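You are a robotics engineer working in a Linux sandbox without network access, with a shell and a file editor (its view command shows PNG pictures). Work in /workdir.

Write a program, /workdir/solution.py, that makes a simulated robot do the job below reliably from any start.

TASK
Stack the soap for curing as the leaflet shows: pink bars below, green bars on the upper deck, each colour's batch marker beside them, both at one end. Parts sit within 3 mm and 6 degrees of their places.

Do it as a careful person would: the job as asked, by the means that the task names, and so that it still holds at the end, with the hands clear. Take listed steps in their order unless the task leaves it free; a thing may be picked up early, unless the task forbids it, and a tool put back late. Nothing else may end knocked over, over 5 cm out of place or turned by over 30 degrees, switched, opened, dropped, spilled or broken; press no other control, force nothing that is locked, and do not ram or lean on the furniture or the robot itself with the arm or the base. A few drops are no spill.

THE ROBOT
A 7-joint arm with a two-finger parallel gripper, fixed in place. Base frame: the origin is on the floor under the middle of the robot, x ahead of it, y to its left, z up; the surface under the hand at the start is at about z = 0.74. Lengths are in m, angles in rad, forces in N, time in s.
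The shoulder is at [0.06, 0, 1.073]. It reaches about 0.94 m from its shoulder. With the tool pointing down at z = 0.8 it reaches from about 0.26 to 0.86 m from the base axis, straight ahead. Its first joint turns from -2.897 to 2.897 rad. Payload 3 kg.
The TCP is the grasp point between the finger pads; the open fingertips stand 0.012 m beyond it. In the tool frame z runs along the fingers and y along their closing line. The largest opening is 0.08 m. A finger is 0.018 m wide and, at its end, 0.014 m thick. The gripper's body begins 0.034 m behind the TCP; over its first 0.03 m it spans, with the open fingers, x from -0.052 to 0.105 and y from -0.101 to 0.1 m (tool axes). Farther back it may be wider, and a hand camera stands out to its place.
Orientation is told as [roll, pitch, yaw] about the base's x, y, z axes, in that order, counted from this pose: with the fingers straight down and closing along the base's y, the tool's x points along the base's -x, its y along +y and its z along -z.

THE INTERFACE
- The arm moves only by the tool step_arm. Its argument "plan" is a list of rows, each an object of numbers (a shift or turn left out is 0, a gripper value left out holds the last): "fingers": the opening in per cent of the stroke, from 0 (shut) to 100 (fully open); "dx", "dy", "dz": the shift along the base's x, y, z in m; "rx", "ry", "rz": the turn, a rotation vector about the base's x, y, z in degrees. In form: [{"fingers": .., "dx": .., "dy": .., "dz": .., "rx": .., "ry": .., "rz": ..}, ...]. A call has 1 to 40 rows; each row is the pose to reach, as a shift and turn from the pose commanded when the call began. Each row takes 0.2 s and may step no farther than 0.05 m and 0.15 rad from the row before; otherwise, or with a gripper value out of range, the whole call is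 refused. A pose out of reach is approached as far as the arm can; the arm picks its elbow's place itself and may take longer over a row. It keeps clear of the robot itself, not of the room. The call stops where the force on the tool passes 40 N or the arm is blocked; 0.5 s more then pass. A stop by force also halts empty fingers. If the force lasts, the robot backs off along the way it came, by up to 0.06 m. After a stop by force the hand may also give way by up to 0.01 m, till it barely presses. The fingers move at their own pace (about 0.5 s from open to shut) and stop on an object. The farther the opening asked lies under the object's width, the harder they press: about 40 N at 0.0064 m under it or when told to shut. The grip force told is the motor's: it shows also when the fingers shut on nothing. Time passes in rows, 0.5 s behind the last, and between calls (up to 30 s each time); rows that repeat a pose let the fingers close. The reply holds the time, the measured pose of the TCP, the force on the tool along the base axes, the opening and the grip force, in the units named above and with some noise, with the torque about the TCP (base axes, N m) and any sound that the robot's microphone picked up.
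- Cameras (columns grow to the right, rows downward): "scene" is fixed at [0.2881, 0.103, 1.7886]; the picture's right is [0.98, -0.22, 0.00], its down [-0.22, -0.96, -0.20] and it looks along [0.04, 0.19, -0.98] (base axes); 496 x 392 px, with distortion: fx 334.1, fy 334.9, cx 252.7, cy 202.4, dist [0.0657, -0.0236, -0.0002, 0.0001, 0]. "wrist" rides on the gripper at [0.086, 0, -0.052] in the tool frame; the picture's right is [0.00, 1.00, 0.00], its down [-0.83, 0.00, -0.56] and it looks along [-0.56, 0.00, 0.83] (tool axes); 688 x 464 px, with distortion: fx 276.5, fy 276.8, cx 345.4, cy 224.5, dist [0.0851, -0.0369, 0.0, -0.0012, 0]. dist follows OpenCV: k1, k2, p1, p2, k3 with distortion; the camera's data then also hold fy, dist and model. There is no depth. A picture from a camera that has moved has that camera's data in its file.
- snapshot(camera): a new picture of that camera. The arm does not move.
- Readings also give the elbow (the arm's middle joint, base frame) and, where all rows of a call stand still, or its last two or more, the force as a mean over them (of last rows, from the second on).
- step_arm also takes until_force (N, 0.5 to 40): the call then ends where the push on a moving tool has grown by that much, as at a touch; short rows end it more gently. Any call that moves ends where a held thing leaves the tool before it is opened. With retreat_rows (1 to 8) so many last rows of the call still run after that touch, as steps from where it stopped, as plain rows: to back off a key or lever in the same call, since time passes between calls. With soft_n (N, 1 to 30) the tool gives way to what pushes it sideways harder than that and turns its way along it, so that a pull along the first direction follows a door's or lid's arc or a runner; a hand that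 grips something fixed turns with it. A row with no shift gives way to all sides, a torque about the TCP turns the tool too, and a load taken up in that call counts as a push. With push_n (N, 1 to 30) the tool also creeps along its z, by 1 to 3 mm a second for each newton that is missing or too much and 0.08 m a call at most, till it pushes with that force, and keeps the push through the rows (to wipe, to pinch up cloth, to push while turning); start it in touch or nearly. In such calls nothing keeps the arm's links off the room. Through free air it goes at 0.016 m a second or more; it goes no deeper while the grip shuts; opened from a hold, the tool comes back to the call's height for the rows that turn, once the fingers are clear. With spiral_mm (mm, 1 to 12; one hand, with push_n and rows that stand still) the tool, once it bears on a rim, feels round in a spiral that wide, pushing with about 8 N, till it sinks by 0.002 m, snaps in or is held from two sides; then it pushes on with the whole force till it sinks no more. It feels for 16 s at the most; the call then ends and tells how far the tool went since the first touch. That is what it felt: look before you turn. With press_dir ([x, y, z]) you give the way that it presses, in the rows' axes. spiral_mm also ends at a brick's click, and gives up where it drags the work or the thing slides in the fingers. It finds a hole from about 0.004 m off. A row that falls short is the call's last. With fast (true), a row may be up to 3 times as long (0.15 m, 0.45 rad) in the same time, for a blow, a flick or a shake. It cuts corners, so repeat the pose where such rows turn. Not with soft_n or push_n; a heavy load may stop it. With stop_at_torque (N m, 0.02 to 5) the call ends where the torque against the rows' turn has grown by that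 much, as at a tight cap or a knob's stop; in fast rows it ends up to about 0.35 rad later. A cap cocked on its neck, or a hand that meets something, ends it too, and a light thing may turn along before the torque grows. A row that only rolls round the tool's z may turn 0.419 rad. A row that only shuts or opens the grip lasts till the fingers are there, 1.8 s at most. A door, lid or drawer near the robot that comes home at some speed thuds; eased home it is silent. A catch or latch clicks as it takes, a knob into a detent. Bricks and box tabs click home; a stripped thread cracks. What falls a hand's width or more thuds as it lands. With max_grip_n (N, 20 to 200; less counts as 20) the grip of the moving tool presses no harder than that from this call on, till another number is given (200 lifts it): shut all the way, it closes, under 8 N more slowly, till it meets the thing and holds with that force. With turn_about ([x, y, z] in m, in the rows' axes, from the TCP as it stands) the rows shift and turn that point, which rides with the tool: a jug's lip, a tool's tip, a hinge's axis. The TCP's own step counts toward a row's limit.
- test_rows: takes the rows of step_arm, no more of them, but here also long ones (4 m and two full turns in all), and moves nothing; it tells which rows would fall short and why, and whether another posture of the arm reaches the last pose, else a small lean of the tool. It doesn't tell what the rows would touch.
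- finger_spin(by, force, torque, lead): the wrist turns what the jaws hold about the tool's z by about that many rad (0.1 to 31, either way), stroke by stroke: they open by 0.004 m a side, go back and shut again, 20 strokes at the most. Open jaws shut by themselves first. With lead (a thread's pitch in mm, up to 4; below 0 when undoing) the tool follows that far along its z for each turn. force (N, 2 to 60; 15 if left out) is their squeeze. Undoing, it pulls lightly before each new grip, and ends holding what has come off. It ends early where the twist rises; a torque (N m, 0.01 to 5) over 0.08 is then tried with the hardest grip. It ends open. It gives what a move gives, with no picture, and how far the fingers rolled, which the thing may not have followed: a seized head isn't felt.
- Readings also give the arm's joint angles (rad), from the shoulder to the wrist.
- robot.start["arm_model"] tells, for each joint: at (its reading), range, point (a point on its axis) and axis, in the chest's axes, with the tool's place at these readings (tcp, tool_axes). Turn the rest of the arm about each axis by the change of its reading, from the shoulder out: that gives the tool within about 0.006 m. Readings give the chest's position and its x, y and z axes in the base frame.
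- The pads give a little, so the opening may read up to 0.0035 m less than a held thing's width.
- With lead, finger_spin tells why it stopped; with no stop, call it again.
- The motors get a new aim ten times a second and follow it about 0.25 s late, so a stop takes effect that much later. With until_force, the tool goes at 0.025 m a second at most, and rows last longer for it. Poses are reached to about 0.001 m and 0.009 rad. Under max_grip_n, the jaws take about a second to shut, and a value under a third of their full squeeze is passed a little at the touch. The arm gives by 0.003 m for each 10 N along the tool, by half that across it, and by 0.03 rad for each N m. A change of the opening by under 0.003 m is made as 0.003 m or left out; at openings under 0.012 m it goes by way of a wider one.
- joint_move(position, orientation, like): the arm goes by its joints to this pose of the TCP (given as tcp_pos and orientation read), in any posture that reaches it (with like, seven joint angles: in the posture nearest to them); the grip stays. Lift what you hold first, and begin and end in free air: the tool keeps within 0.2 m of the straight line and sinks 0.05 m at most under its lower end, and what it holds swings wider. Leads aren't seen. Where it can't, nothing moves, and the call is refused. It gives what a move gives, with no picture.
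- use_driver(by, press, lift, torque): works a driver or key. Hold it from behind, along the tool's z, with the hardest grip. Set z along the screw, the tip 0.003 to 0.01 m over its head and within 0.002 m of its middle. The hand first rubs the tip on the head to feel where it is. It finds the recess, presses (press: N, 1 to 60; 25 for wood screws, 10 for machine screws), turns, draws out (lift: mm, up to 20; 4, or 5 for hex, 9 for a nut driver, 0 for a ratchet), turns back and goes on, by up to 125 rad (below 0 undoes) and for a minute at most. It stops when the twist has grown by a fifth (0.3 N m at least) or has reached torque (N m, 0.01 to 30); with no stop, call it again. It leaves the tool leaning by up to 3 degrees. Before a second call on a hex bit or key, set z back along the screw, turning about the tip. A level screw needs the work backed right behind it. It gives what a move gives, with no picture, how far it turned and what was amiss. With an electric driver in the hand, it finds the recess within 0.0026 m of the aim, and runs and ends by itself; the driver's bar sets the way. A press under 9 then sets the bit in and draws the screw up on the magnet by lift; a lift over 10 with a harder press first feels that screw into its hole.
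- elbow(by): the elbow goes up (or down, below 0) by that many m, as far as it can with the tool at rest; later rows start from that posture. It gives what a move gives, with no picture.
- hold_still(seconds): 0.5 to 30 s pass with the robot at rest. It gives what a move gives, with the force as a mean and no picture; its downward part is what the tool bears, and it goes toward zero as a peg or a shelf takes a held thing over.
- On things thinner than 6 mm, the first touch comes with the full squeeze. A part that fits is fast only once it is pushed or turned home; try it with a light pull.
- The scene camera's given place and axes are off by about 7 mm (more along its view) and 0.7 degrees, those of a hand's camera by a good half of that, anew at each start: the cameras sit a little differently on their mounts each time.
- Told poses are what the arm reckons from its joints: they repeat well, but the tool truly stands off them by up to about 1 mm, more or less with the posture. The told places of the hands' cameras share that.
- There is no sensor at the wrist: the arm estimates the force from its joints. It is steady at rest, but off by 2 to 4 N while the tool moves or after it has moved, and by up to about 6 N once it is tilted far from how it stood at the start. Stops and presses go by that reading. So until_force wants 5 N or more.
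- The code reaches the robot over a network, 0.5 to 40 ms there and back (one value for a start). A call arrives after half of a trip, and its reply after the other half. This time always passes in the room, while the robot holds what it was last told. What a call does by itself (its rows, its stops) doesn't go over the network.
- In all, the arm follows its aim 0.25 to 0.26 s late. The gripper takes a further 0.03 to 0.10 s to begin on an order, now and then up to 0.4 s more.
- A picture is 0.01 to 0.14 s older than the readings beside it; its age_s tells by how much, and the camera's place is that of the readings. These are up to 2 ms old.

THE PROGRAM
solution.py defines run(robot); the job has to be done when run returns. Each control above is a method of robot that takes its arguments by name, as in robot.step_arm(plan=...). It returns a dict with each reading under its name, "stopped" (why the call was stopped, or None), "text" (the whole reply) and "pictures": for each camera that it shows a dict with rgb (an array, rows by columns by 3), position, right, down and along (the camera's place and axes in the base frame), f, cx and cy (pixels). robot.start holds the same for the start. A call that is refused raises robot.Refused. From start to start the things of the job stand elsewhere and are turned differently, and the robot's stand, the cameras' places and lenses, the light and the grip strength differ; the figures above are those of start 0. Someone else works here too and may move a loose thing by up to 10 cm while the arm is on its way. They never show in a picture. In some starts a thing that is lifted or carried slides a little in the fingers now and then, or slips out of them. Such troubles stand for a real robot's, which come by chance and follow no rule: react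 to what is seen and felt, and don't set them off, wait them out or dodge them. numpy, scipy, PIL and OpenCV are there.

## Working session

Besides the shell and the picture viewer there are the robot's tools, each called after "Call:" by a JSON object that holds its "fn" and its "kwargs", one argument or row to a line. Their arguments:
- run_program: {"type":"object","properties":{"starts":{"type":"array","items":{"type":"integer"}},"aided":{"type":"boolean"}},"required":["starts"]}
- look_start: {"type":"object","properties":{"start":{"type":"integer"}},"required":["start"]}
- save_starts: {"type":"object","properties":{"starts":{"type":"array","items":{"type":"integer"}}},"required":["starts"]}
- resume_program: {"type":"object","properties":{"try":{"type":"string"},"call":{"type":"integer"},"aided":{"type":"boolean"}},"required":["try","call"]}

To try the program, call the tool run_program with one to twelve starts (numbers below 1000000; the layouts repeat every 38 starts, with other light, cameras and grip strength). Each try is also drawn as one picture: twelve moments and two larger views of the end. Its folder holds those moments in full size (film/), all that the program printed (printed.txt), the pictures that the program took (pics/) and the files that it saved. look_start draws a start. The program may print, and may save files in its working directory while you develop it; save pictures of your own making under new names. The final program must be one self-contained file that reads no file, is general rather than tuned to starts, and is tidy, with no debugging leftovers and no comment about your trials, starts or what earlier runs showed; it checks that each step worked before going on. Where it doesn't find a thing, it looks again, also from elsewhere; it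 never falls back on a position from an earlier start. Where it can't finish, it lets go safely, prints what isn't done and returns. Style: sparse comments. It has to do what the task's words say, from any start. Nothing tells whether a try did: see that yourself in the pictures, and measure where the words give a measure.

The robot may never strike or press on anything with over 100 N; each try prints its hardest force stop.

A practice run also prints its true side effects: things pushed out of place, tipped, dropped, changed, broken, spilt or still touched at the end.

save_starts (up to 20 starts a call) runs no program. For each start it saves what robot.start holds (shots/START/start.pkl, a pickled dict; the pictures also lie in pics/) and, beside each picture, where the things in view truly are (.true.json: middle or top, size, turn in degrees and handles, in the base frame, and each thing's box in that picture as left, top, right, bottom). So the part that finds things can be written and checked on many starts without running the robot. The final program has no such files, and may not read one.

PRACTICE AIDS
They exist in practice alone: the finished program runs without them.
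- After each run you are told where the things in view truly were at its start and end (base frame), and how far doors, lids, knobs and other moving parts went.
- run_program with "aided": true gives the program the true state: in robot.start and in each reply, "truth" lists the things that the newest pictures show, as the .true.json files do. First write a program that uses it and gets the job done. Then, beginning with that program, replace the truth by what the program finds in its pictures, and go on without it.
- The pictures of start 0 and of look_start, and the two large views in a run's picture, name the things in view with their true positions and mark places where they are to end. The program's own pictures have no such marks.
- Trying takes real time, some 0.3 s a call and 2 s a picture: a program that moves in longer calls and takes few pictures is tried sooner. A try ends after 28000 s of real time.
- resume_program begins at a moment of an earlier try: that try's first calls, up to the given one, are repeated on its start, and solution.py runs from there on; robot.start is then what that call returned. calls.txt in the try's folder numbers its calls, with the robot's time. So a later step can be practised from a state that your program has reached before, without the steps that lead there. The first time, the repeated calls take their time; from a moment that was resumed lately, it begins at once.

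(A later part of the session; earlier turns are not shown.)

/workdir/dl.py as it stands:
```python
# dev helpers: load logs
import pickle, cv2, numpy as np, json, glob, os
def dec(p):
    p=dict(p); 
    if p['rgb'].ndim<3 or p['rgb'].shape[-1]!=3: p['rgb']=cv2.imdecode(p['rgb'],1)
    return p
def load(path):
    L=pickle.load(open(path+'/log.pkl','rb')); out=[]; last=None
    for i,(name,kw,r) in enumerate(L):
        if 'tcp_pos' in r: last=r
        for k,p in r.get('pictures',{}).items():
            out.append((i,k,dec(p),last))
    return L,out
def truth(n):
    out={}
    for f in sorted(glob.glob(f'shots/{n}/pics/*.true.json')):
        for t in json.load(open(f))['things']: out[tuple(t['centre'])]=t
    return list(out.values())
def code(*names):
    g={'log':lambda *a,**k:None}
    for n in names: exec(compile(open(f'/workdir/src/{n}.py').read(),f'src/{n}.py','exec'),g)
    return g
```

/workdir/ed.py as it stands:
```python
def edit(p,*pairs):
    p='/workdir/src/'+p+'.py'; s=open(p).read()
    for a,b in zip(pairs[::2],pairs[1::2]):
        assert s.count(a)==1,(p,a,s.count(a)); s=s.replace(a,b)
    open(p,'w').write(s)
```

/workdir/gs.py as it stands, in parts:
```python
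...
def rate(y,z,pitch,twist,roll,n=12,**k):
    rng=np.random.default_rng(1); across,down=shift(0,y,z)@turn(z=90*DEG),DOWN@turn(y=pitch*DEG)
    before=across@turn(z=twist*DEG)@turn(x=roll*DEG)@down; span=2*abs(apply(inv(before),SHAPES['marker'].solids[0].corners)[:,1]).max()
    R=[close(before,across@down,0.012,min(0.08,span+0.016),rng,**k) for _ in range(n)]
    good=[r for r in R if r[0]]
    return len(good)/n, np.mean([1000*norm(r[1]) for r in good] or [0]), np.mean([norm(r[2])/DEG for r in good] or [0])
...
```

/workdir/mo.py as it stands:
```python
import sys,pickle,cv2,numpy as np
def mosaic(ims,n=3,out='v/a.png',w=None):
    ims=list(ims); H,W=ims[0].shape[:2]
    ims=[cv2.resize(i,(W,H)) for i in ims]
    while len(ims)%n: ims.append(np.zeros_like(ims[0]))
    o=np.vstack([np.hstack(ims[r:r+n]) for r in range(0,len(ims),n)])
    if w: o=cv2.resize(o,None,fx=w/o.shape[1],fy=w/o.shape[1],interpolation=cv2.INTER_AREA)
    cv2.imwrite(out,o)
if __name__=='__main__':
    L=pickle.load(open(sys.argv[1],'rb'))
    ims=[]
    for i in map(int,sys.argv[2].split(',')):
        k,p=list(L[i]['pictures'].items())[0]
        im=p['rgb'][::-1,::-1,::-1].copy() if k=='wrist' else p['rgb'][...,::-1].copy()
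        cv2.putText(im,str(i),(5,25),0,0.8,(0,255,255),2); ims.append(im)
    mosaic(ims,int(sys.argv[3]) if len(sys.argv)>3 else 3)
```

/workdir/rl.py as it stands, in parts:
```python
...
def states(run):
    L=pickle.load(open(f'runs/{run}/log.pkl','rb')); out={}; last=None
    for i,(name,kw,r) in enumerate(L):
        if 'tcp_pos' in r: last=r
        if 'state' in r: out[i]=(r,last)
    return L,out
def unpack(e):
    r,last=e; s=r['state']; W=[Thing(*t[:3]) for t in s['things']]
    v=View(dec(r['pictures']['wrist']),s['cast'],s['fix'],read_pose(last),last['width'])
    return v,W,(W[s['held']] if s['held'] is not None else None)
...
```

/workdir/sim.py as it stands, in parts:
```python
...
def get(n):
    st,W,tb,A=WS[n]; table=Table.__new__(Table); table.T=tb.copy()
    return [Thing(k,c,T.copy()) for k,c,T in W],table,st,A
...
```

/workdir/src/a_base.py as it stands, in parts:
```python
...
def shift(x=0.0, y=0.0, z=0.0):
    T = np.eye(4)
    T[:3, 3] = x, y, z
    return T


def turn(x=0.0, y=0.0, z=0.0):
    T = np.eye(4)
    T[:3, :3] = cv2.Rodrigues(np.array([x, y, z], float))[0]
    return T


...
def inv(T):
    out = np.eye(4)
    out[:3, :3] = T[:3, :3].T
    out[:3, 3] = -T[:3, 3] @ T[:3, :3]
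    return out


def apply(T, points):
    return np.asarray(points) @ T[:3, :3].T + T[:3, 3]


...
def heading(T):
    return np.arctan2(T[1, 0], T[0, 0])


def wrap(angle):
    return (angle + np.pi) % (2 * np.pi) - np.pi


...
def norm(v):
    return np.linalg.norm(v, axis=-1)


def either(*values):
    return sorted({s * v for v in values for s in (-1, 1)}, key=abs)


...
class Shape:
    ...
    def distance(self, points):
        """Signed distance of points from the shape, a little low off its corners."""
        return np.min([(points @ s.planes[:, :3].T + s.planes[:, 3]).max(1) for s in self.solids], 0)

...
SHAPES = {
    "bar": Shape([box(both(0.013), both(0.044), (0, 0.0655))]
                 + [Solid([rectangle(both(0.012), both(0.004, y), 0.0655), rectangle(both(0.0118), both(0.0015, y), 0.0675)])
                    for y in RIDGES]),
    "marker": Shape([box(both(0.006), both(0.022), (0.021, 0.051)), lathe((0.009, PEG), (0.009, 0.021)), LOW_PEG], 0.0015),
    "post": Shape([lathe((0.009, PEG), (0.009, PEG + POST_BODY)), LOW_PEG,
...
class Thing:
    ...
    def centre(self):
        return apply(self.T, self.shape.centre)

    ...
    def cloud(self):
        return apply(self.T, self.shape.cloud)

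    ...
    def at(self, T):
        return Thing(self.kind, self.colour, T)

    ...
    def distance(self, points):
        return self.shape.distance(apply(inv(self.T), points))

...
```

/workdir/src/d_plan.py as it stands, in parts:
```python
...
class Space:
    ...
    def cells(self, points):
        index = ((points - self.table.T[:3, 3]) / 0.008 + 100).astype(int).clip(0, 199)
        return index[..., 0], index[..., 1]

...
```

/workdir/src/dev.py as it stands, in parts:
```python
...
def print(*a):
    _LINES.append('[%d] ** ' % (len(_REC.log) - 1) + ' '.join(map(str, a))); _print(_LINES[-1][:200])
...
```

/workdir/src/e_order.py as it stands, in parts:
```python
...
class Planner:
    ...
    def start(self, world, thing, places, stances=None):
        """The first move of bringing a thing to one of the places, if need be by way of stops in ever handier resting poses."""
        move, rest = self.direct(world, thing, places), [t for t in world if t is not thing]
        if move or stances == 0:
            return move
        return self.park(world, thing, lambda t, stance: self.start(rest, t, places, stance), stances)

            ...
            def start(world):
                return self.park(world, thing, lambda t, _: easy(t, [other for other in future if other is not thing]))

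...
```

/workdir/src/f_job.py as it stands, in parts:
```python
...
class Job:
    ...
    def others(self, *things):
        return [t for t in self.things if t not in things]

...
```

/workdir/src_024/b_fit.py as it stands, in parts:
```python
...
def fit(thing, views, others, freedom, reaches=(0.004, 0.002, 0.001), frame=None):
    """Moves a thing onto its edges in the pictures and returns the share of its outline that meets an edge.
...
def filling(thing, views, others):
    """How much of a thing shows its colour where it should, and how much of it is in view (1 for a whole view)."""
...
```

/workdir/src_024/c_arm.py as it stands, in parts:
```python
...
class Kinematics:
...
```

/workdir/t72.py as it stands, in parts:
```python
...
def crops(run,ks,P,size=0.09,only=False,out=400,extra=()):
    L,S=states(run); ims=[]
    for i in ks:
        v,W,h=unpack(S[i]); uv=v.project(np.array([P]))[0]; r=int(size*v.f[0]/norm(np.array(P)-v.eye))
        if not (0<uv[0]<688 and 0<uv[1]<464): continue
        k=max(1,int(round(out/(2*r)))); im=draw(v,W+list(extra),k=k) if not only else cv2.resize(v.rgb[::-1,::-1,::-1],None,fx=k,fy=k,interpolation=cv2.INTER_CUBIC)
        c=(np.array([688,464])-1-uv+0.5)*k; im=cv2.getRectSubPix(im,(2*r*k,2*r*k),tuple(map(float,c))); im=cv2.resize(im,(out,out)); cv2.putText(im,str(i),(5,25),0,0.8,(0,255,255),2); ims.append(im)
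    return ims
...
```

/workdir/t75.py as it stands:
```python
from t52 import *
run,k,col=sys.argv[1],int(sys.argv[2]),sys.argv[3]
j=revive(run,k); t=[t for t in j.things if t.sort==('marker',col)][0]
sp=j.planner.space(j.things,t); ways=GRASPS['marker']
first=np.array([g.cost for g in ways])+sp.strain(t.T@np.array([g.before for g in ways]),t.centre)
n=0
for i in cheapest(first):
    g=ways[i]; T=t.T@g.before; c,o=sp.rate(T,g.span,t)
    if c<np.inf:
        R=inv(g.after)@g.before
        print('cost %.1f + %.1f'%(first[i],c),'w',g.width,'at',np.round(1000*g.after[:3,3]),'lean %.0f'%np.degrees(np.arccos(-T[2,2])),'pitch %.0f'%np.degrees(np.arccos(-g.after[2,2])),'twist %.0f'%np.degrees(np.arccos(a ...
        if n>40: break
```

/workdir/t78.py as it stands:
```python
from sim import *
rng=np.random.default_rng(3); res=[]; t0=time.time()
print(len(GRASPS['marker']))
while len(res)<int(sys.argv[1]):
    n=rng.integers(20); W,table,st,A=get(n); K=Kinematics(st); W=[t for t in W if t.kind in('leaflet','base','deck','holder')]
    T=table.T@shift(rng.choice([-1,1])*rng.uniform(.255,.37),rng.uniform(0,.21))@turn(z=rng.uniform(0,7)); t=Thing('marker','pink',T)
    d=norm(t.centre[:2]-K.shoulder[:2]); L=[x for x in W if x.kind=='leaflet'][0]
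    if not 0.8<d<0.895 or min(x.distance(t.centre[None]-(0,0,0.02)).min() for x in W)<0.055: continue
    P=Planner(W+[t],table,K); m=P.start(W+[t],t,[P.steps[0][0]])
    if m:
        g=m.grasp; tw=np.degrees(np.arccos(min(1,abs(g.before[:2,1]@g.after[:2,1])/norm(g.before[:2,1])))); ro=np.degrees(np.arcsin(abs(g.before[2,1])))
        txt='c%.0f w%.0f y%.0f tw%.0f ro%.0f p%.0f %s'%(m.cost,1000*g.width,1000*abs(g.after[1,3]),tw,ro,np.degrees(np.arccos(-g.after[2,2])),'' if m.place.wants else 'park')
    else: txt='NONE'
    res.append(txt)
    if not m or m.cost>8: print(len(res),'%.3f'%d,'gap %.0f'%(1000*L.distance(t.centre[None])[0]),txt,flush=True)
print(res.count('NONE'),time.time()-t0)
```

```bash
cd /workdir; export OMP_NUM_THREADS=1 OPENBLAS_NUM_THREADS=1 PYTHONPATH=.; cp -r src src_031; cat > /tmp/e.py <<'E'
from ed import edit
edit('d_plan','''        for y, z in [(0, 0.038)] + [(y, 0.043) for y in either(0, 0.011, 0.019)]:
            askew = list(itertools.product(either(0, 15, 30, 42) if abs(y) < 0.015 else either(0, 15), either(0, 16, 28)))
''','''        for y, z in [(0, 0.038)] + [(y, 0.043) for y in either(0, 0.011, 0.019)]:
            most = {0: 41, 0.011: 53, 0.019: 26}[abs(y)]
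            askew = [(a, b) for a in either(0, 10, 20, 30, 40, 48) for b in either(0, 8, 16, 22, 28) if np.hypot(a / most, b / 30) < 1.02]
''')
E
python /tmp/e.py; python t78.py 150; python t75.py 031_start168 177 pink; python -c "
from gs import *
for y,z,most in ((0,.038,41),(0,.043,41),(.011,.043,53),(.019,.043,26)):
  for a in (0,10,20,30,40,48):
    bs=[b for b in (0,8,16,22,28) if np.hypot(a/most,b/30)<1.02]
    if bs: print(y,z,a,bs[-1],' | '.join('%.1f %2.0f %2.0f'%rate(y,z,p,a,s*bs[-1],n=10) for s in (1,-1) for p in (-40,-20,0,20,40,60)),flush=True)
"
```

```text
Traceback (most recent call last):
  File "/workdir/t78.py", line 1, in <module>
    from sim import *
  File "/workdir/sim.py", line 3, in <module>
    from dl import *
  File "/workdir/dl.py", line 2, in <module>
    import pickle, cv2, numpy as np, json, glob, os
ModuleNotFoundError: No module named 'cv2'
Traceback (most recent call last):
  File "/workdir/t75.py", line 1, in <module>
    from t52 import *
  File "/workdir/t52.py", line 1, in <module>
    from sim import *
  File "/workdir/sim.py", line 3, in <module>
    from dl import *
  File "/workdir/dl.py", line 2, in <module>
    import pickle, cv2, numpy as np, json, glob, os
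ModuleNotFoundError: No module named 'cv2'
Traceback (most recent call last):
  File "<string>", line 2, in <module>
    from gs import *
  File "/workdir/gs.py", line 3, in <module>
    from phys import *
  File "/workdir/phys.py", line 3, in <module>
    from sim import *
  File "/workdir/sim.py", line 3, in <module>
    from dl import *
  File "/workdir/dl.py", line 2, in <module>
    import pickle, cv2, numpy as np, json, glob, os
ModuleNotFoundError: No module named 'cv2'
```

```bash
cd /workdir; export OMP_NUM_THREADS=1 OPENBLAS_NUM_THREADS=1; echo $PYTHONPATH; grep -n "most" src/d_plan.py | head -3; python t78.py 150; python t75.py 031_start168 177 pink; python -c "
from gs import *
for y,z,most in ((0,.038,41),(0,.043,41),(.011,.043,53),(.019,.043,26)):
  for a in (0,10,20,30,40,48):
    bs=[b for b in (0,8,16,22,28) if np.hypot(a/most,b/30)<1.02]
    if bs: print(y,z,a,bs[-1],' | '.join('%.1f %2.0f %2.0f'%rate(y,z,p,a,s*bs[-1],n=10) for s in (1,-1) for p in (-40,-20,0,20,40,60)),flush=True)
"
```

```text
67:            most = {0: 41, 0.011: 53, 0.019: 26}[abs(y)]
68:            askew = [(a, b) for a in either(0, 10, 20, 30, 40, 48) for b in either(0, 8, 16, 22, 28) if np.hypot(a / most, b / 30) < 1.02]
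143:        """The room left when coming down to a tool pose round a thing, and the opening that leaves most."""
18802
2 0.894 gap 84 c12 w12 y11 tw40 ro8 p55 park
11 0.893 gap 115 NONE
33 0.850 gap 61 c9 w12 y11 tw30 ro22 p10 
34 0.889 gap 135 c9 w12 y19 tw0 ro22 p20 
36 0.892 gap 113 c10 w12 y19 tw0 ro22 p25 
38 0.884 gap 65 c11 w12 y11 tw48 ro8 p50 park
45 0.872 gap 63 c12 w12 y11 tw48 ro0 p55 park
48 0.891 gap 111 c9 w12 y11 tw40 ro16 p30 
54 0.888 gap 81 NONE
62 0.893 gap 120 c8 w12 y11 tw0 ro22 p30 
68 0.884 gap 111 c9 w12 y11 tw20 ro22 p25 
77 0.875 gap 75 c10 w12 y19 tw10 ro22 p25 
94 0.875 gap 60 c10 w12 y19 tw0 ro28 p10 
117 0.879 gap 69 NONE
129 0.855 gap 64 c11 w12 y11 tw48 ro8 p40 
130 0.889 gap 96 c13 w12 y11 tw30 ro22 p40 
144 0.894 gap 95 NONE
150 0.864 gap 90 c8 w12 y11 tw40 ro16 p30 
4 16.080705881118774
cost 7.5 + 1.4 w 0.012 at [ 0. 19. 43.] lean 38 pitch 35 twist 20 roll 16 slack 0.003 open 0.058
0 0.038 0 28 1.0  2  3 | 1.0  2  3 | 0.9  3  1 | 1.0  2  2 | 1.0  2  2 | 1.0  2  6 | 1.0  2  3 | 1.0  3  3 | 1.0  3  1 | 1.0  2  3 | 1.0  3  3 | 1.0  3  7
0 0.038 10 28 1.0  3  4 | 1.0  3  2 | 0.8  3  2 | 1.0  3  3 | 1.0  3  2 | 1.0  2  4 | 1.0  3  2 | 1.0  3  3 | 1.0  3  2 | 1.0  3  5 | 1.0  3  3 | 1.0  3  3
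0 0.038 20 22 1.0  3  3 | 1.0  3  1 | 1.0  3  3 | 1.0  2  2 | 1.0  3  3 | 1.0  1  2 | 1.0  3  3 | 1.0  3  3 | 1.0  3  3 | 1.0  3  1 | 1.0  3  3 | 1.0  2  2
0 0.038 30 16 1.0  2  1 | 1.0  1  1 | 1.0  1  1 | 1.0  2  2 | 1.0  2  2 | 1.0  1  1 | 1.0  2  1 | 1.0  3  2 | 1.0  1  1 | 1.0  2  1 | 1.0  2  2 | 1.0  2  2
0 0.038 40 8 1.0  6  8 | 1.0  3  4 | 1.0  1  1 | 1.0  1  2 | 1.0  2  2 | 1.0  4  4 | 1.0  3  3 | 1.0  1  2 | 1.0  1  1 | 1.0  4  5 | 1.0  6  8 | 1.0  3  4
0 0.043 0 28 0.9  3  1 | 1.0  3  3 | 1.0  3  1 | 1.0  3  3 | 1.0  3  1 | 1.0  3  3 | 1.0  2  1 | 1.0  3  3 | 1.0  4  1 | 1.0  3  3 | 1.0  3  1 | 1.0  2  2
0 0.043 10 28 1.0  3  2 | 1.0  3  3 | 1.0  4  2 | 1.0  3  2 | 1.0  3  2 | 1.0  3  3 | 1.0  3  3 | 1.0  2  2 | 1.0  4  1 | 1.0  3  3 | 1.0  3  1 | 1.0  3  4
0 0.043 20 22 1.0  2  1 | 1.0  2  3 | 1.0  3  2 | 1.0  2  2 | 1.0  2  2 | 1.0  2  2 | 1.0  2  2 | 1.0  2  1 | 1.0  3  2 | 1.0  2  3 | 1.0  2  1 | 1.0  2  3
0 0.043 30 16 1.0  1  1 | 1.0  2  2 | 1.0  2  1 | 1.0  2  2 | 1.0  1  1 | 1.0  1  1 | 1.0  1  1 | 1.0  2  2 | 1.0  2  1 | 1.0  2  1 | 1.0  2  1 | 1.0  1  2
0 0.043 40 8 0.9  5  5 | 1.0  2  2 | 1.0  1  1 | 1.0  2  1 | 1.0  1  1 | 1.0  3  3 | 1.0  2  2 | 1.0  1  1 | 1.0  1  1 | 1.0  4  5 | 1.0  5  5 | 1.0  3  4
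0.011 0.043 0 28 1.0  4  8 | 1.0  3  4 | 1.0  4  4 | 1.0  5  5 | 1.0  3  3 | 1.0  3  4 | 1.0  4  8 | 1.0  3  3 | 1.0  4  4 | 1.0  5  6 | 1.0  3  3 | 1.0  3  4
0.011 0.043 10 28 1.0  3  6 | 1.0  3  3 | 1.0  4  4 | 1.0  5  5 | 1.0  4  3 | 1.0  3  2 | 1.0  3  8 | 1.0  4  5 | 1.0  5  5 | 1.0  5  7 | 1.0  3  6 | 1.0  4  3
0.011 0.043 20 28 1.0  3  3 | 1.0  3  2 | 1.0  4  1 | 1.0  4  4 | 1.0  3  3 | 1.0  3  2 | 1.0  4  7 | 1.0  4  8 | 1.0  5  6 | 1.0  6  9 | 1.0  5  6 | 0.8  4  7
0.011 0.043 30 22 1.0  5  5 | 1.0  4  4 | 1.0  5  5 | 1.0  2  3 | 1.0  2  2 | 1.0  4  3 | 1.0  3  4 | 1.0  3  2 | 1.0  3  3 | 1.0  3  6 | 0.9  3  5 | 1.0  4  9
0.011 0.043 40 16 1.0 10 13 | 1.0 10 13 | 1.0  9 12 | 1.0  4  4 | 1.0  2  2 | 1.0  5  6 | 1.0  3  2 | 1.0  3  2 | 1.0  3  3 | 1.0  3  6 | 1.0  3  3 | 1.0  3  4
0.011 0.043 48 8 1.0  3  3 | 1.0  6  8 | 1.0  7 11 | 1.0  2  3 | 1.0  3  3 | 1.0  3  3 | 1.0  3  3 | 1.0  3  2 | 1.0  3  5 | 1.0  3  4 | 1.0  4  3 | 1.0  4  4
0.019 0.043 0 28 1.0  5  5 | 1.0  5  8 | 1.0  5  8 | 1.0  6  5 | 1.0  6  6 | 1.0  5  7 | 1.0  6  5 | 1.0  4  7 | 1.0  5  7 | 1.0  5  5 | 1.0  6  6 | 1.0  5  7
0.019 0.043 10 28 1.0  5  4 | 1.0  3  6 | 1.0  5  4 | 1.0  5  5 | 1.0  5  5 | 1.0  3  5 | 1.0  5  5 | 1.0  7 11 | 1.0  5  9 | 1.0  6  7 | 1.0  6  6 | 1.0  7  9
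0.019 0.043 20 16 1.0  6  5 | 1.0  5  5 | 1.0  4  4 | 1.0  4  4 | 1.0  2  1 | 1.0  3  2 | 1.0  2  3 | 1.0  3  3 | 1.0  3  5 | 1.0  3  3 | 1.0  2  3 | 1.0  3  2
```

```bash
cd /workdir; export OMP_NUM_THREADS=1 OPENBLAS_NUM_THREADS=1; cat > t79.py <<'E'
from sim import *
rng=np.random.default_rng(5); res=[]; t0=time.time(); LC=SHAPES['leaflet'].cloud.copy()
def desc(m):
    if not m: return 'NONE'
    g=m.grasp; tw=np.degrees(np.arccos(min(1,abs(g.before[:2,1]@g.after[:2,1])/norm(g.before[:2,1])))); ro=np.degrees(np.arcsin(abs(g.before[2,1])))
    return 'c%.0f w%.0f y%.0f tw%.0f ro%.0f p%.0f %s'%(m.cost,1000*g.width,1000*abs(g.after[1,3]),tw,ro,np.degrees(np.arccos(-g.after[2,2])),'' if m.place.wants else 'park')
while len(res)<int(sys.argv[1]):
    n=rng.integers(20); W,table,st,A=get(n); K=Kinematics(st); W=[t for t in W if t.kind in('leaflet','base','deck','holder')]
    T=table.T@shift(rng.choice([-1,1])*rng.uniform(.255,.37),rng.uniform(0,.21))@turn(z=rng.uniform(0,7)); t=Thing('marker','pink',T)
    d=norm(t.centre[:2]-K.shoulder[:2]); L=[x for x in W if x.kind=='leaflet'][0]
    if not 0.87<d<0.895 or min(x.distance(t.centre[None]-(0,0,0.02)).min() for x in W)<0.055: continue
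    def go(W):
        P=Planner(W+[t],table,K); return desc(P.start(W+[t],t,[P.steps[0][0]]))
    txt=go(W); res.append(txt)
    if txt=='NONE':
        SHAPES['leaflet'].cloud=(LC+(0,0.006,0))/(1.03,1.03,1.06); a=go(W); SHAPES['leaflet'].cloud=LC
        r=t.centre[:2]-K.shoulder[:2]
        print(len(res),'%.3f'%d,'ang %.0f'%np.degrees(wrap(2*(heading(t.T)-np.arctan2(r[1],r[0])))/2),np.round(1000*apply(inv(L.T),t.centre)[:2]),'| thin',a,'| noleaf',go([x for x in W if x is not L]),'| nohold',go([x for x in W if x.kind!='holder']),flush=True)
print(res.count('NONE'),time.time()-t0)
E
python t79.py 100
```

```text
20 0.893 ang -85 [-285.   89.] | thin NONE | noleaf c4 w12 y19 tw0 ro0 p30  | nohold NONE
23 0.892 ang 57 [-282.  112.] | thin NONE | noleaf c5 w12 y19 tw0 ro8 p30  | nohold NONE
41 0.890 ang -85 [297. 115.] | thin NONE | noleaf c4 w12 y19 tw0 ro0 p30  | nohold NONE
52 0.888 ang 21 [304.  83.] | thin NONE | noleaf c5 w44 y0 tw0 ro0 p35  | nohold NONE
56 0.881 ang 39 [-285.   98.] | thin c11 w12 y19 tw10 ro16 p45 park | noleaf c5 w44 y0 tw0 ro10 p30  | nohold NONE
69 0.872 ang 24 [272. 104.] | thin NONE | noleaf c3 w44 y0 tw0 ro0 p30  | nohold NONE
79 0.895 ang 53 [285.  98.] | thin NONE | noleaf c6 w12 y19 tw0 ro8 p35  | nohold NONE
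97 0.890 ang 61 [277.  83.] | thin NONE | noleaf c4 w12 y11 tw0 ro8 p30  | nohold NONE
98 0.895 ang 4 [-283.  144.] | thin NONE | noleaf c5 w44 y0 tw0 ro0 p35  | nohold NONE
99 0.894 ang -17 [279.  94.] | thin NONE | noleaf c5 w44 y0 tw0 ro0 p35  | nohold NONE
10 14.07602572441101
```

```bash
cd /workdir; export OMP_NUM_THREADS=1 OPENBLAS_NUM_THREADS=1; grep -v "offer" runs/031_start165/log.txt | grep -v "stock [bdhp][aeo]\|stock .* bar" | tail -60 | cut -c1-170; cat rl.py; cat t72.py
```

```text
[1263] put pink marker sup=0.86 d=(0.2 -0.7 0.0) r=(0.0 0.0 0.2)
[1263] MOVE pink marker cost=2.16 to=deck
[1264] travel None rows=34 top=876.00
[1267] locate pink marker kept=0.82 best=0.82 moved=0.3mm/0.1°
[1269] grip pink marker width=43.40 off=(-0.3 -0.3 -0.1) r=(0.0 -0.1 0.1) lean=25.00 at=(-8.0 0.0 34.0)
[1270] travel pink marker rows=14 top=850.57
[1270] ** DROP pink marker row 3 of 14 [0.559 0.186 0.828]
[1271] ** STOP the held thing left the tool
[1271] ** Setback: the pink marker slipped out.
[1291] stock green marker sup=0.73 fill=0.79 seen=4.20 moved=0.1mm/0.1°
[1300] examined pink marker n=4 at=(583.1 235.6 784.8) z=(-0.0 1.0 -0.1)
[1300] MOVE pink bar cost=4.18 to=table
[1300] travel None rows=21 top=928.84
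[1304] locate pink bar kept=0.16 best=0.85 moved=2.0mm/0.4°
[1306] grip pink bar width=25.80 off=(-0.2 -0.3 0.3) r=(0.0 0.0 0.1) lean=0.00 at=(0.0 0.0 58.5)
[1308] travel pink bar rows=32 top=896.30
[1311] load pink bar first=1.16 sup=1.17 gain=2.65 d=(-0.0 0.0 0.0) r=(0.0 -0.0 0.0) n=128
[1313] down pink bar off=(-0.3 0.5 -5.4) r=(-0.0 -0.0 -0.0) touched=True short=0.00 f=(-0.5 0.9 -0.2)
[1316] put pink bar sup=0.92 d=(0.3 0.6 0.0) r=(0.0 0.0 -0.1)
[1316] MOVE pink marker cost=1.71 to=table
[1316] travel None rows=15 top=877.01
[1319] locate pink marker kept=0.28 best=0.36 moved=1.8mm/2.0°
[1319] ** Setback: the pink marker isn't where it was.
[1338] stock green marker sup=0.72 fill=0.80 seen=3.73 moved=0.0mm/0.3°
[1338] stock pink marker sup=0.59 fill=0.85 seen=6.77 moved=1.5mm/1.3°
[1338] MOVE pink marker cost=1.71 to=table
[1338] travel None rows=15 top=1011.69
[1340] locate pink marker kept=0.32 best=0.34 moved=0.6mm/0.5°
[1340] ** Setback: the pink marker isn't where it was.
[1358] stock green marker sup=0.76 fill=0.79 seen=4.01 moved=0.2mm/0.0°
[1358] stock pink marker sup=0.57 fill=0.85 seen=6.77 moved=0.3mm/0.3°
[1358] MOVE pink marker cost=1.72 to=table
[1358] travel None rows=15 top=1011.54
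[1360] locate pink marker kept=0.37 best=0.38 moved=1.6mm/1.6°
[1360] ** Setback: the pink marker isn't where it was.
[1378] stock green marker sup=0.75 fill=0.80 seen=3.97 moved=0.0mm/0.3°
[1378] stock pink marker sup=0.55 fill=0.85 seen=6.75 moved=0.2mm/0.4°
[1378] MOVE pink marker cost=1.73 to=table
[1378] travel None rows=15 top=1011.40
[1380] locate pink marker kept=0.30 best=0.38 moved=1.0mm/0.8°
[1380] ** Setback: the pink marker isn't where it was.
[1398] stock green marker sup=0.75 fill=0.79 seen=3.89 moved=0.3mm/0.0°
[1398] stock pink marker sup=0.55 fill=0.85 seen=6.73 moved=0.1mm/0.2°
[1398] MOVE pink marker cost=1.73 to=table
[1398] travel None rows=15 top=1011.54
[1400] locate pink marker kept=0.16 best=0.37 moved=1.9mm/1.5°
[1400] ** Setback: the pink marker isn't where it was.
[1419] stock green marker sup=0.73 fill=0.79 seen=3.95 moved=0.1mm/0.1°
[1419] stock pink marker sup=0.55 fill=0.85 seen=6.69 moved=0.3mm/0.2°
[1419] MOVE pink marker cost=1.71 to=table
[1419] travel None rows=15 top=1011.47
[1421] locate pink marker kept=0.31 best=0.36 moved=0.8mm/0.4°
[1421] ** Setback: the pink marker isn't where it was.
[1441] stock green marker sup=0.74 fill=0.80 seen=3.90 moved=0.2mm/0.4°
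[1441] stock pink marker sup=0.55 fill=0.85 seen=6.76 moved=0.4mm/0.7°
[1441] MOVE pink marker cost=1.71 to=table
[1441] travel None rows=15 top=1011.68
[1443] locate pink marker kept=0.32 best=0.32 moved=1.1mm/1.2°
[1443] ** Setback: the pink marker isn't where it was.
[1443] ** Not finished: too many setbacks.
# replay helpers
import sys,time
from dl import *
globals().update(code('a_base','b_find','b_fit','b_detect','c_arm'))
def states(run):
    L=pickle.load(open(f'runs/{run}/log.pkl','rb')); out={}; last=None
    for i,(name,kw,r) in enumerate(L):
        if 'tcp_pos' in r: last=r
        if 'state' in r: out[i]=(r,last)
    return L,out
def unpack(e):
    r,last=e; s=r['state']; W=[Thing(*t[:3]) for t in s['things']]
    v=View(dec(r['pictures']['wrist']),s['cast'],s['fix'],read_pose(last),last['width'])
    return v,W,(W[s['held']] if s['held'] is not None else None)
def draw(view,things,col=(0,255,255),k=1,only=None):
    im=cv2.resize(view.rgb[...,::-1],None,fx=k,fy=k,interpolation=cv2.INTER_CUBIC)
    for t in only or things:
        p=t.shape.outline(apply(inv(t.T),view.eye))[0]; w=apply(t.T,p); w=w[view.sees(w,things)]
        for u,v in (view.project(w)+0.5)*k-0.5: im[int(np.clip(round(v),0,im.shape[0]-1)),int(np.clip(round(u),0,im.shape[1]-1))]=col
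    return im[::-1,::-1].copy()
if __name__=='__main__':
    from mo import mosaic
    L,S=states(sys.argv[1]); ims=[]
    for i in map(int,sys.argv[2].split(',')):
        v,W,h=unpack(S[i]); im=draw(v,W); cv2.putText(im,str(i),(5,25),0,0.8,(0,255,255),2); ims.append(im)
    mosaic(ims,int(sys.argv[3]) if len(sys.argv)>3 else 2)
from rl import *
from mo import mosaic
def crops(run,ks,P,size=0.09,only=False,out=400,extra=()):
    L,S=states(run); ims=[]
    for i in ks:
        v,W,h=unpack(S[i]); uv=v.project(np.array([P]))[0]; r=int(size*v.f[0]/norm(np.array(P)-v.eye))
        if not (0<uv[0]<688 and 0<uv[1]<464): continue
        k=max(1,int(round(out/(2*r)))); im=draw(v,W+list(extra),k=k) if not only else cv2.resize(v.rgb[::-1,::-1,::-1],None,fx=k,fy=k,interpolation=cv2.INTER_CUBIC)
        c=(np.array([688,464])-1-uv+0.5)*k; im=cv2.getRectSubPix(im,(2*r*k,2*r*k),tuple(map(float,c))); im=cv2.resize(im,(out,out)); cv2.putText(im,str(i),(5,25),0,0.8,(0,255,255),2); ims.append(im)
    return ims
if __name__=='__main__':
    a=crops('030_start160',[82,86,88,90],(0.541,0.273,0.775),0.13)
    b=crops('030_start271',[207,226,228,230,251,253,274],(0.745,0.293,0.76),0.06,True)
    mosaic((a+b)[:10],5)
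```

```bash
cd /workdir; export OMP_NUM_THREADS=1 OPENBLAS_NUM_THREADS=1; python -c "
from t72 import *
P=(0.583,0.2356,0.785)
mosaic(crops('031_start165',[1319,1340],P,0.06)+crops('031_start165',[1340],P,0.06,True)+crops('031_start168',[122,143],(0.911,0.229,0.77),0.06)+crops('031_start168',[122],(0.911,0.229,0.77),0.06,True),3)"; grep -i "marker" runs/031_start165/printed.txt | tail -3
```

```text
[1400] ** Setback: the pink marker isn't where it was.
[1421] ** Setback: the pink marker isn't where it was.
[1443] ** Setback: the pink marker isn't where it was.
```

View /workdir/v/a.png

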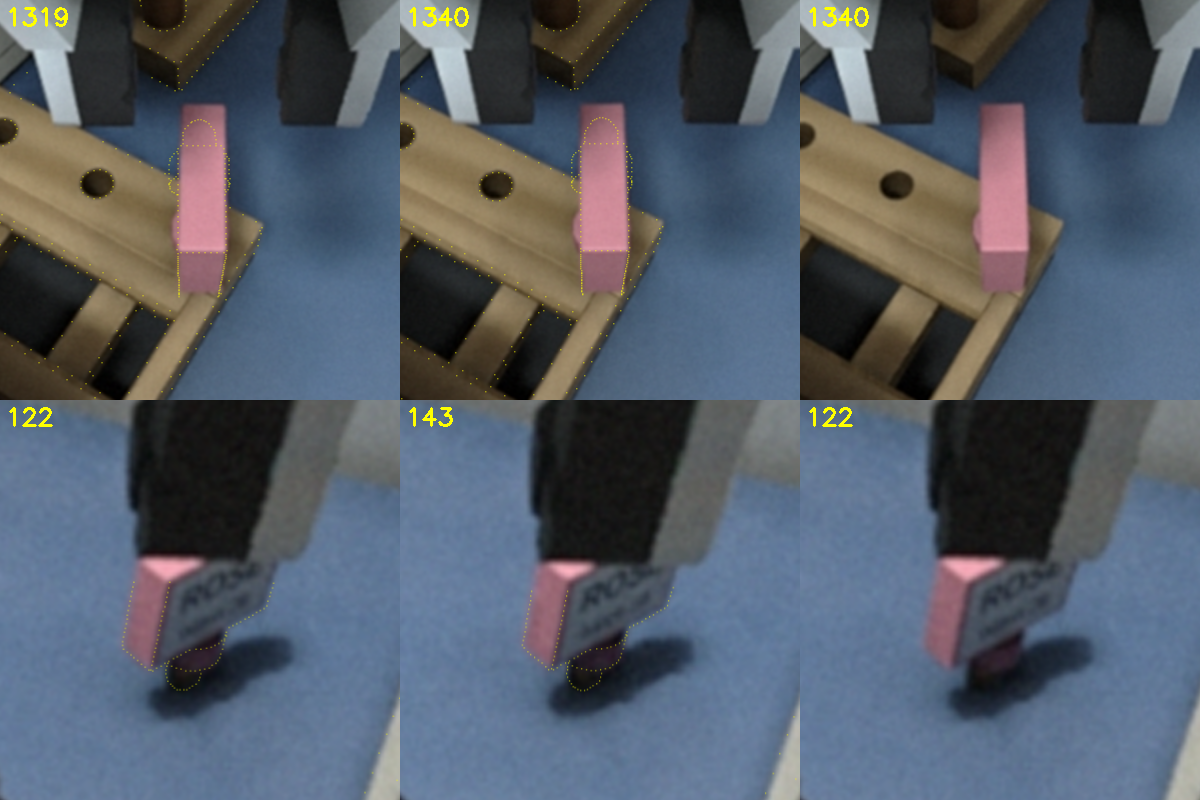

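```bash
cd /workdir; export OMP_NUM_THREADS=1 OPENBLAS_NUM_THREADS=1; grep "^\[1\(29\|30\)" runs/031_start165/log.txt | grep "offer\|exam" | cut -c1-150; cat t73.py; grep -h "slipped out" runs/0[12]*/log.txt runs/030*/log.txt | awk '{print $(NF-3),$(NF-2)}' | sort | uniq -c; ls -d runs/0[12]* runs/030* | wc -l
```

```text
[1291] offer pink marker at=(508.2 666.8 765.5) z=(0.0 0.0 -1.0) score=0.53 sup=0.24 fill=0.60 seen=2.02
[1291] offer pink marker at=(529.8 446.7 765.5) z=(0.0 0.0 -1.0) score=0.50 sup=0.08 fill=0.47 seen=3.29
[1291] offer pink marker at=(549.8 427.1 765.5) z=(0.0 0.0 -1.0) score=0.50 sup=0.15 fill=0.49 seen=3.05
[1291] offer pink marker at=(508.2 666.8 765.5) z=(0.0 0.0 -1.0) score=0.53 sup=0.24 fill=0.60 seen=2.02
[1291] offer pink marker at=(529.8 446.7 765.5) z=(0.0 0.0 -1.0) score=0.50 sup=0.08 fill=0.47 seen=3.29
[1291] offer pink marker at=(549.8 427.1 765.5) z=(0.0 0.0 -1.0) score=0.50 sup=0.15 fill=0.49 seen=3.05
[1291] offer pink marker at=(585.6 234.2 791.3) z=(0.0 -1.0 -0.0) score=0 sup=0.50 fill=0.92 seen=6.25
[1291] offer pink marker at=(572.5 237.3 787.6) z=(0.0 1.0 -0.1) score=0 sup=0.48 fill=0.92 seen=6.12
[1291] offer pink marker at=(570.9 238.0 784.8) z=(0.0 1.0 -0.0) score=0 sup=0.45 fill=0.91 seen=6.15
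[1291] offer pink marker at=(585.0 234.5 790.7) z=(-0.0 1.0 0.0) score=0 sup=0.52 fill=0.92 seen=6.31
[1291] offer pink marker at=(570.4 237.0 792.9) z=(-0.0 -1.0 -0.1) score=0 sup=0.42 fill=0.92 seen=6.33
[1291] offer pink marker at=(587.1 233.9 784.2) z=(0.0 1.0 0.0) score=0 sup=0.43 fill=0.89 seen=6.22
[1291] offer pink marker at=(572.8 237.5 786.9) z=(-0.0 -1.0 -0.1) score=0 sup=0.51 fill=0.91 seen=6.24
[1300] offer pink marker at=(763.6 291.4 765.5) z=(0.0 0.0 -1.0) score=0.45 sup=0.08 fill=0.02 seen=0.13
[1300] offer pink marker at=(568.3 238.3 783.6) z=(0.0 1.0 -0.0) score=0 sup=0.47 fill=0.86 seen=3.97
[1300] offer pink marker at=(583.1 235.6 784.8) z=(-0.0 1.0 -0.1) score=0 sup=0.52 fill=0.84 seen=4.00
[1300] examined pink marker n=4 at=(583.1 235.6 784.8) z=(-0.0 1.0 -0.1)
# replay a search for lost things: python t73.py RUN first-last [attempts]
from rl import *
from mo import mosaic
run=sys.argv[1]; L,S=states(run); a,b=map(int,sys.argv[2].split('-')); ks=[k for k in S if a<=k<=b]
views=[unpack(S[i])[0] for i in ks]; _,W,h=unpack(S[ks[-1]]); table=Table.__new__(Table); table.T=S[ks[-1]][0]['state']['table']
PARTS = ([("bar", "pink"), ("bar", "green")] * 6 + [("marker", "pink"), ("marker", "green")]+ [("post", "brown")] * 4 + [("holder", "wood")] * 2+[("base","wood"),("deck","wood")])
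if len(sys.argv)>4:
    P=np.array(eval(sys.argv[4])); t=min(W,key=lambda t:norm(t.centre-P)); W.remove(t); print('removed',t)
lost=list((Counter(PARTS)-Counter(t.sort for t in W)).elements()); print(lost,ks)
search.__globals__['log']=lambda tag,t,**k: print(tag,t,' '.join(f'{a}={np.round(v,2)}' for a,v in k.items()))
t0=time.time(); F=search(views,lost,[t for t in W if t is not h],table,eval(sys.argv[3]) if len(sys.argv)>3 else range(4)); print(time.time()-t0)
for t,p in F.items(): print('FOUND',t,p,np.round(t.centre*1000),np.round(t.T[2,:3],2))
     19 green bar
      1 green marker
      8 pink bar
      8 slipped out;
      2 the post
81
```

```bash
cd /workdir; export OMP_NUM_THREADS=1 OPENBLAS_NUM_THREADS=1; cat > /tmp/e.py <<'E'
from ed import edit
edit('a_base','''        self.body = cells[self.distance(cells) < -0.0015][:150]
''','''        self.body = cells[self.distance(cells, None if len(holes) else 1) < -0.0015][:150]
''','''    def distance(self, points):
        """Signed distance of points from the shape, a little low off its corners."""
        return np.min([(points @ s.planes[:, :3].T + s.planes[:, 3]).max(1) for s in self.solids], 0)
''','''    def distance(self, points, count=None):
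        """Signed distance of points from the shape or its first solids, a little low off the corners."""
        return np.min([(points @ s.planes[:, :3].T + s.planes[:, 3]).max(1) for s in self.solids[:count]], 0)
''')
edit('f_job','''                fill, seen = filling(thing, [view], self.others(thing))
                if seen > 0.4 and fill < 0.25:
''','''                fill, seen = filling(thing, [view], self.others(thing))
                if seen > 0.4 and fill < 0.25 and fit(thing.at(thing.T), [view], self.others(thing), SNUG, (0.002, 0.001)) < 0.4:
''','''        if max(kept, best) < (0.42 if thing.kind in ("marker", "post") else 0.3):
''','''        if max(kept, best) < (0.42 if thing.kind in ("marker", "post") else 0.3) - 0.05 * self.setbacks[self.moves]:
''')
E
python /tmp/e.py; python t73.py 031_start165 1291-1300 '(2,)'; python - <<'E'
from rl import *
SNUG = (0.0002, 0.0002, 0.0002, 0.002, 0.002, 0.002)
L,S=states('031_start168')
for k in (122,143):
    v,W,h=unpack(S[k]); t=[t for t in W if t.sort==('marker','pink')][0]; o=[x for x in W if x is not t]
    print(filling(t,[v],o),fit(t.at(t.T),[v],o,SNUG,(0.002,0.001)))
E
grep -v "offer\|stock\|travel\|locate\|down \|load " runs/031_start193/log.txt | tail -70 | cut -c1-150
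```

```text
[] [1291, 1294, 1296, 1298, 1300]
9.799003601074219e-05
(np.float32(0.23956719), 0.56) 0.5409360214685782
(np.float32(0.27443498), 0.5066666666666667) 0.49637806493985026
[1658] examined pink marker n=4 at=(604.9 334.1 783.4) z=(-0.0 1.0 0.0)
[1664] pushed pink marker stopped=True way=(-46.4 -42.6 -0.0) at=(586.4 317.7 783.4) lean=nan
[1678] examined pink marker n=4 at=(608.2 337.0 783.8) z=(-0.0 1.0 -0.0)
[1684] pushed pink marker stopped=True way=(-30.2 -47.2 -0.0) at=(591.6 311.8 783.8) lean=nan
[1700] examined pink marker n=4 at=(602.8 331.9 783.2) z=(-0.0 1.0 0.0)
[1706] pushed pink marker stopped=True way=(-48.0 -40.8 -0.0) at=(586.5 318.0 783.2) lean=0.00
[1722] examined pink marker n=4 at=(604.4 333.5 783.7) z=(-0.0 1.0 0.0)
[1728] pushed pink marker stopped=True way=(-48.0 -40.8 -0.0) at=(585.9 318.3 783.7) lean=nan
[1744] examined pink marker n=4 at=(602.8 331.8 783.8) z=(0.0 1.0 0.0)
[1750] pushed pink marker stopped=True way=(-47.9 -40.9 -0.0) at=(586.0 318.2 783.8) lean=0.00
[1764] examined pink marker n=4 at=(603.4 332.2 784.0) z=(0.0 1.0 -0.0)
[1770] pushed pink marker stopped=True way=(-48.8 -39.8 -0.0) at=(585.4 318.2 784.0) lean=nan
[1786] examined pink marker n=4 at=(602.7 331.7 784.0) z=(0.0 1.0 0.0)
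[1792] pushed pink marker stopped=True way=(-48.8 -39.9 -0.0) at=(585.8 317.9 784.0) lean=0.00
[1808] examined pink marker n=4 at=(602.8 331.8 784.2) z=(-0.0 1.0 -0.0)
[1814] pushed pink marker stopped=True way=(-49.2 -39.4 -0.0) at=(585.3 318.8 784.2) lean=0.00
[1830] examined pink marker n=4 at=(602.9 331.8 783.6) z=(-0.0 1.0 0.1)
[1836] pushed pink marker stopped=True way=(-49.5 -39.0 -0.0) at=(585.2 318.2 783.6) lean=nan
[1852] examined pink marker n=4 at=(602.2 331.3 783.8) z=(-0.0 1.0 0.0)
[1858] pushed pink marker stopped=True way=(-49.7 -38.7 -0.0) at=(584.8 319.2 783.8) lean=nan
[1874] examined pink marker n=4 at=(592.0 323.3 783.6) z=(-0.0 1.0 0.0)
[1880] pushed pink marker stopped=True way=(-66.7 -51.0 0.0) at=(585.9 318.1 783.6) lean=15.00
[1895] examined pink marker n=4 at=(596.6 327.3 783.9) z=(0.0 1.0 -0.0)
[1901] pushed pink marker stopped=True way=(-68.1 -49.1 0.0) at=(584.5 318.1 783.9) lean=15.00
[1915] examined pink marker n=4 at=(604.4 332.9 786.0) z=(-0.0 1.0 -0.1)
[1919] ** Setback: something new is in the way.
[1941] ** Setback: something new is in the way.
[1964] pushed pink marker stopped=True way=(-52.2 -35.2 -0.0) at=(584.2 318.4 786.0) lean=0.00
[1978] examined pink marker n=4 at=(603.9 332.1 784.9) z=(-0.0 1.0 -0.1)
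[1982] ** Setback: something new is in the way.
[2002] ** Setback: something new is in the way.
[2024] pushed pink marker stopped=True way=(-52.8 -34.4 -0.0) at=(584.5 319.1 784.9) lean=nan
[2039] examined pink marker n=4 at=(596.7 327.6 784.1) z=(0.0 1.0 -0.0)
[2043] ** Setback: something new is in the way.
[2063] ** Setback: something new is in the way.
[2086] pushed pink marker stopped=True way=(-70.8 -45.3 0.0) at=(584.1 318.9 784.1) lean=nan
[2101] examined pink marker n=4 at=(602.8 331.2 783.6) z=(-0.0 1.0 0.0)
[2105] ** Setback: something new is in the way.
[2125] ** Setback: something new is in the way.
[2148] pushed pink marker stopped=True way=(-52.8 -34.3 -0.0) at=(584.3 319.3 783.6) lean=0.00
[2163] examined pink marker n=4 at=(605.0 332.8 783.9) z=(-0.0 1.0 0.0)
[2169] pushed pink marker stopped=True way=(-37.6 -41.5 -0.0) at=(588.1 313.4 783.9) lean=0.00
[2182] examined pink marker n=4 at=(607.7 333.6 783.8) z=(-0.0 1.0 0.0)
[2188] pushed pink marker stopped=False way=(-55.7 -62.9 -0.0) at=(552.1 270.4 783.8) lean=0.00
[2200] examined pink marker n=4 at=(594.2 323.8 783.7) z=(0.0 1.0 0.0)
[2206] pushed pink marker stopped=True way=(-28.8 -48.0 0.0) at=(588.3 315.2 783.7) lean=nan
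[2222] examined pink marker n=4 at=(607.5 336.9 783.5) z=(-0.0 1.0 0.0)
[2228] pushed pink marker stopped=True way=(-45.3 -43.8 -0.0) at=(586.3 317.2 783.5) lean=0.00
[2244] examined pink marker n=4 at=(607.7 336.2 783.7) z=(-0.0 1.0 -0.0)
[2250] pushed pink marker stopped=True way=(-45.5 -43.6 -0.0) at=(586.8 316.6 783.7) lean=0.00
[2266] examined pink marker n=4 at=(605.7 334.7 783.9) z=(-0.0 1.0 0.0)
[2272] pushed pink marker stopped=True way=(-45.2 -43.9 -0.0) at=(586.2 317.0 783.9) lean=0.00
[2286] examined pink marker n=4 at=(602.6 331.3 783.6) z=(-0.0 1.0 -0.0)
[2292] pushed pink marker stopped=True way=(-45.3 -43.8 -0.0) at=(586.6 316.2 783.6) lean=nan
[2306] examined pink marker n=4 at=(606.3 334.9 783.9) z=(-0.0 1.0 -0.0)
[2312] pushed pink marker stopped=True way=(-45.4 -43.7 -0.0) at=(586.8 316.6 783.9) lean=nan
[2326] examined pink marker n=4 at=(608.0 336.0 784.0) z=(0.0 1.0 -0.0)
[2332] pushed pink marker stopped=True way=(-45.7 -43.3 -0.0) at=(587.2 316.0 784.0) lean=0.00
[2348] examined pink marker n=4 at=(607.5 336.3 783.7) z=(-0.0 1.0 0.0)
[2354] pushed pink marker stopped=True way=(-45.5 -43.6 -0.0) at=(586.2 317.1 783.7) lean=nan
[2370] examined pink marker n=4 at=(592.8 322.5 783.3) z=(0.0 1.0 0.0)
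[2376] pushed pink marker stopped=True way=(-29.4 -47.7 0.0) at=(588.4 314.8 783.3) lean=0.00
[2392] examined pink marker n=4 at=(603.2 331.3 783.9) z=(0.0 1.0 -0.0)
[2398] pushed pink marker stopped=True way=(-46.4 -42.6 -0.0) at=(586.3 316.8 783.9) lean=nan
[2412] examined pink marker n=4 at=(592.9 322.3 783.5) z=(0.0 1.0 0.0)
[2418] pushed pink marker stopped=True way=(-30.9 -46.7 0.0) at=(588.0 314.6 783.5) lean=nan
[2432] examined pink marker n=4 at=(603.6 332.0 784.0) z=(-0.0 1.0 -0.1)
[2438] pushed pink marker stopped=True way=(-47.4 -41.5 -0.0) at=(586.7 316.7 784.0) lean=0.00
[2454] examined pink marker n=4 at=(603.0 331.3 783.8) z=(0.0 1.0 0.0)
[2454] ** Not finished: too many setbacks.
```

```bash
cd /workdir; export OMP_NUM_THREADS=1 OPENBLAS_NUM_THREADS=1; python t73.py 031_start165 1293-1300 '(2,)' '(0.583,0.236,0.785)'; python t73.py 031_start193 1666-1678 '(2,)' '(0.6,0.33,0.785)';  grep -v "offer\|stock\|travel\|locate\|down \|load " runs/031_start193/log.txt | grep -B14 -m1 "examined pink marker n=4 at=(60" | cut -c1-150
```

```text
removed pink marker
[('marker', 'pink')] [1294, 1296, 1298, 1300]
offer pink marker at=[763.64 291.42 765.5 ] z=[ 0.  0. -1.] score=0.44999998807907104 sup=0.08 fill=0.0 seen=0.09
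offer pink marker at=[578.6  236.33 780.31] z=[ 0.01 -0.    1.  ] score=0 sup=0.83 fill=0.8500000238418579 seen=4.0
offer pink marker at=[568.27 238.31 783.63] z=[ 0.01  1.   -0.  ] score=0 sup=0.47 fill=0.8500000238418579 seen=4.0
offer pink marker at=[578.61 236.33 780.31] z=[-0.01  0.    1.  ] score=0 sup=0.83 fill=0.8500000238418579 seen=4.0
offer pink marker at=[583.09 235.57 784.76] z=[-0.    1.   -0.06] score=0 sup=0.52 fill=0.8600000143051147 seen=4.0
9.201900243759155
FOUND pink marker False [579. 236. 780.] [-0.01  0.    1.  ]
removed pink marker
[('marker', 'pink')] [1670, 1674, 1676, 1678]
offer pink marker at=[722.01 407.31 765.5 ] z=[ 0.  0. -1.] score=0.5600000023841858 sup=0.04 fill=0.5 seen=2.78
offer pink marker at=[618.09 517.48 765.5 ] z=[ 0.  0. -1.] score=0.5199999809265137 sup=0.11 fill=0.4300000071525574 seen=1.48
offer pink marker at=[600.11 329.68 780.16] z=[0. 0. 1.] score=0 sup=0.86 fill=0.9200000166893005 seen=3.73
offer pink marker at=[592.92 323.   783.61] z=[0.   1.   0.01] score=0 sup=0.53 fill=0.9200000166893005 seen=3.53
offer pink marker at=[609.28 338.06 793.24] z=[ 0.02 -0.92 -0.4 ] score=0 sup=0.42 fill=0.9200000166893005 seen=3.57
offer pink marker at=[600.11 329.67 780.17] z=[-0.   -0.01  1.  ] score=0 sup=0.86 fill=0.9100000262260437 seen=3.73
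offer pink marker at=[608.93 337.56 793.94] z=[-0.01  0.98 -0.2 ] score=0 sup=0.42 fill=0.9300000071525574 seen=3.75
offer pink marker at=[600.11 329.7  780.16] z=[0. 0. 1.] score=0 sup=0.85 fill=0.9200000166893005 seen=3.73
offer pink marker at=[592.94 323.02 783.59] z=[0.   1.   0.01] score=0 sup=0.52 fill=0.9200000166893005 seen=3.53
offer pink marker at=[594.67 324.32 789.69] z=[ 0.01 -0.97 -0.23] score=0 sup=0.42 fill=0.9200000166893005 seen=3.57
offer pink marker at=[600.1  329.68 780.16] z=[-0.   -0.01  1.  ] score=0 sup=0.85 fill=0.9100000262260437 seen=3.72
offer pink marker at=[608.22 336.99 783.85] z=[-0.    1.   -0.01] score=0 sup=0.55 fill=0.9200000166893005 seen=3.55
11.975510835647583
FOUND pink marker False [600. 330. 780.] [0. 0. 1.]
[110] grip post width=17.30 off=(-0.4 0.2 0.2) r=(-0.1 0.2 -0.2) lean=0.00 at=(0.0 0.0 95.0)
[120] put post sup=0.89 d=(-0.4 -0.3 0.0) r=(0.0 0.0 -0.1)
[120] MOVE pink marker cost=4.09 to=('marker', 'pink')
[122] ** Setback: the pink marker isn't where it was.
[140] MOVE pink marker cost=4.08 to=('marker', 'pink')
[142] ** Setback: the pink marker isn't where it was.
[160] MOVE pink marker cost=4.08 to=('marker', 'pink')
[164] grip pink marker width=44.30 off=(-0.3 0.6 0.0) r=(0.1 -0.0 0.1) lean=25.00 at=(0.0 0.0 46.0)
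[174] put pink marker sup=0.90 d=(-0.6 0.0 0.0) r=(0.0 0.0 -3.7)
[174] MOVE pink marker cost=0.62 to=('marker', 'pink')
[181] grip pink marker width=43.60 off=(-0.2 0.5 -0.0) r=(0.1 -0.0 0.0) lean=10.00 at=(0.0 0.0 34.0)
[182] ** DROP pink marker row 1 of 6 [0.602 0.33  0.834]
[183] ** STOP the held thing left the tool
[183] ** Setback: the pink marker slipped out.
[212] examined pink marker n=4 at=(605.9 333.4 784.0) z=(0.0 1.0 -0.0)
```

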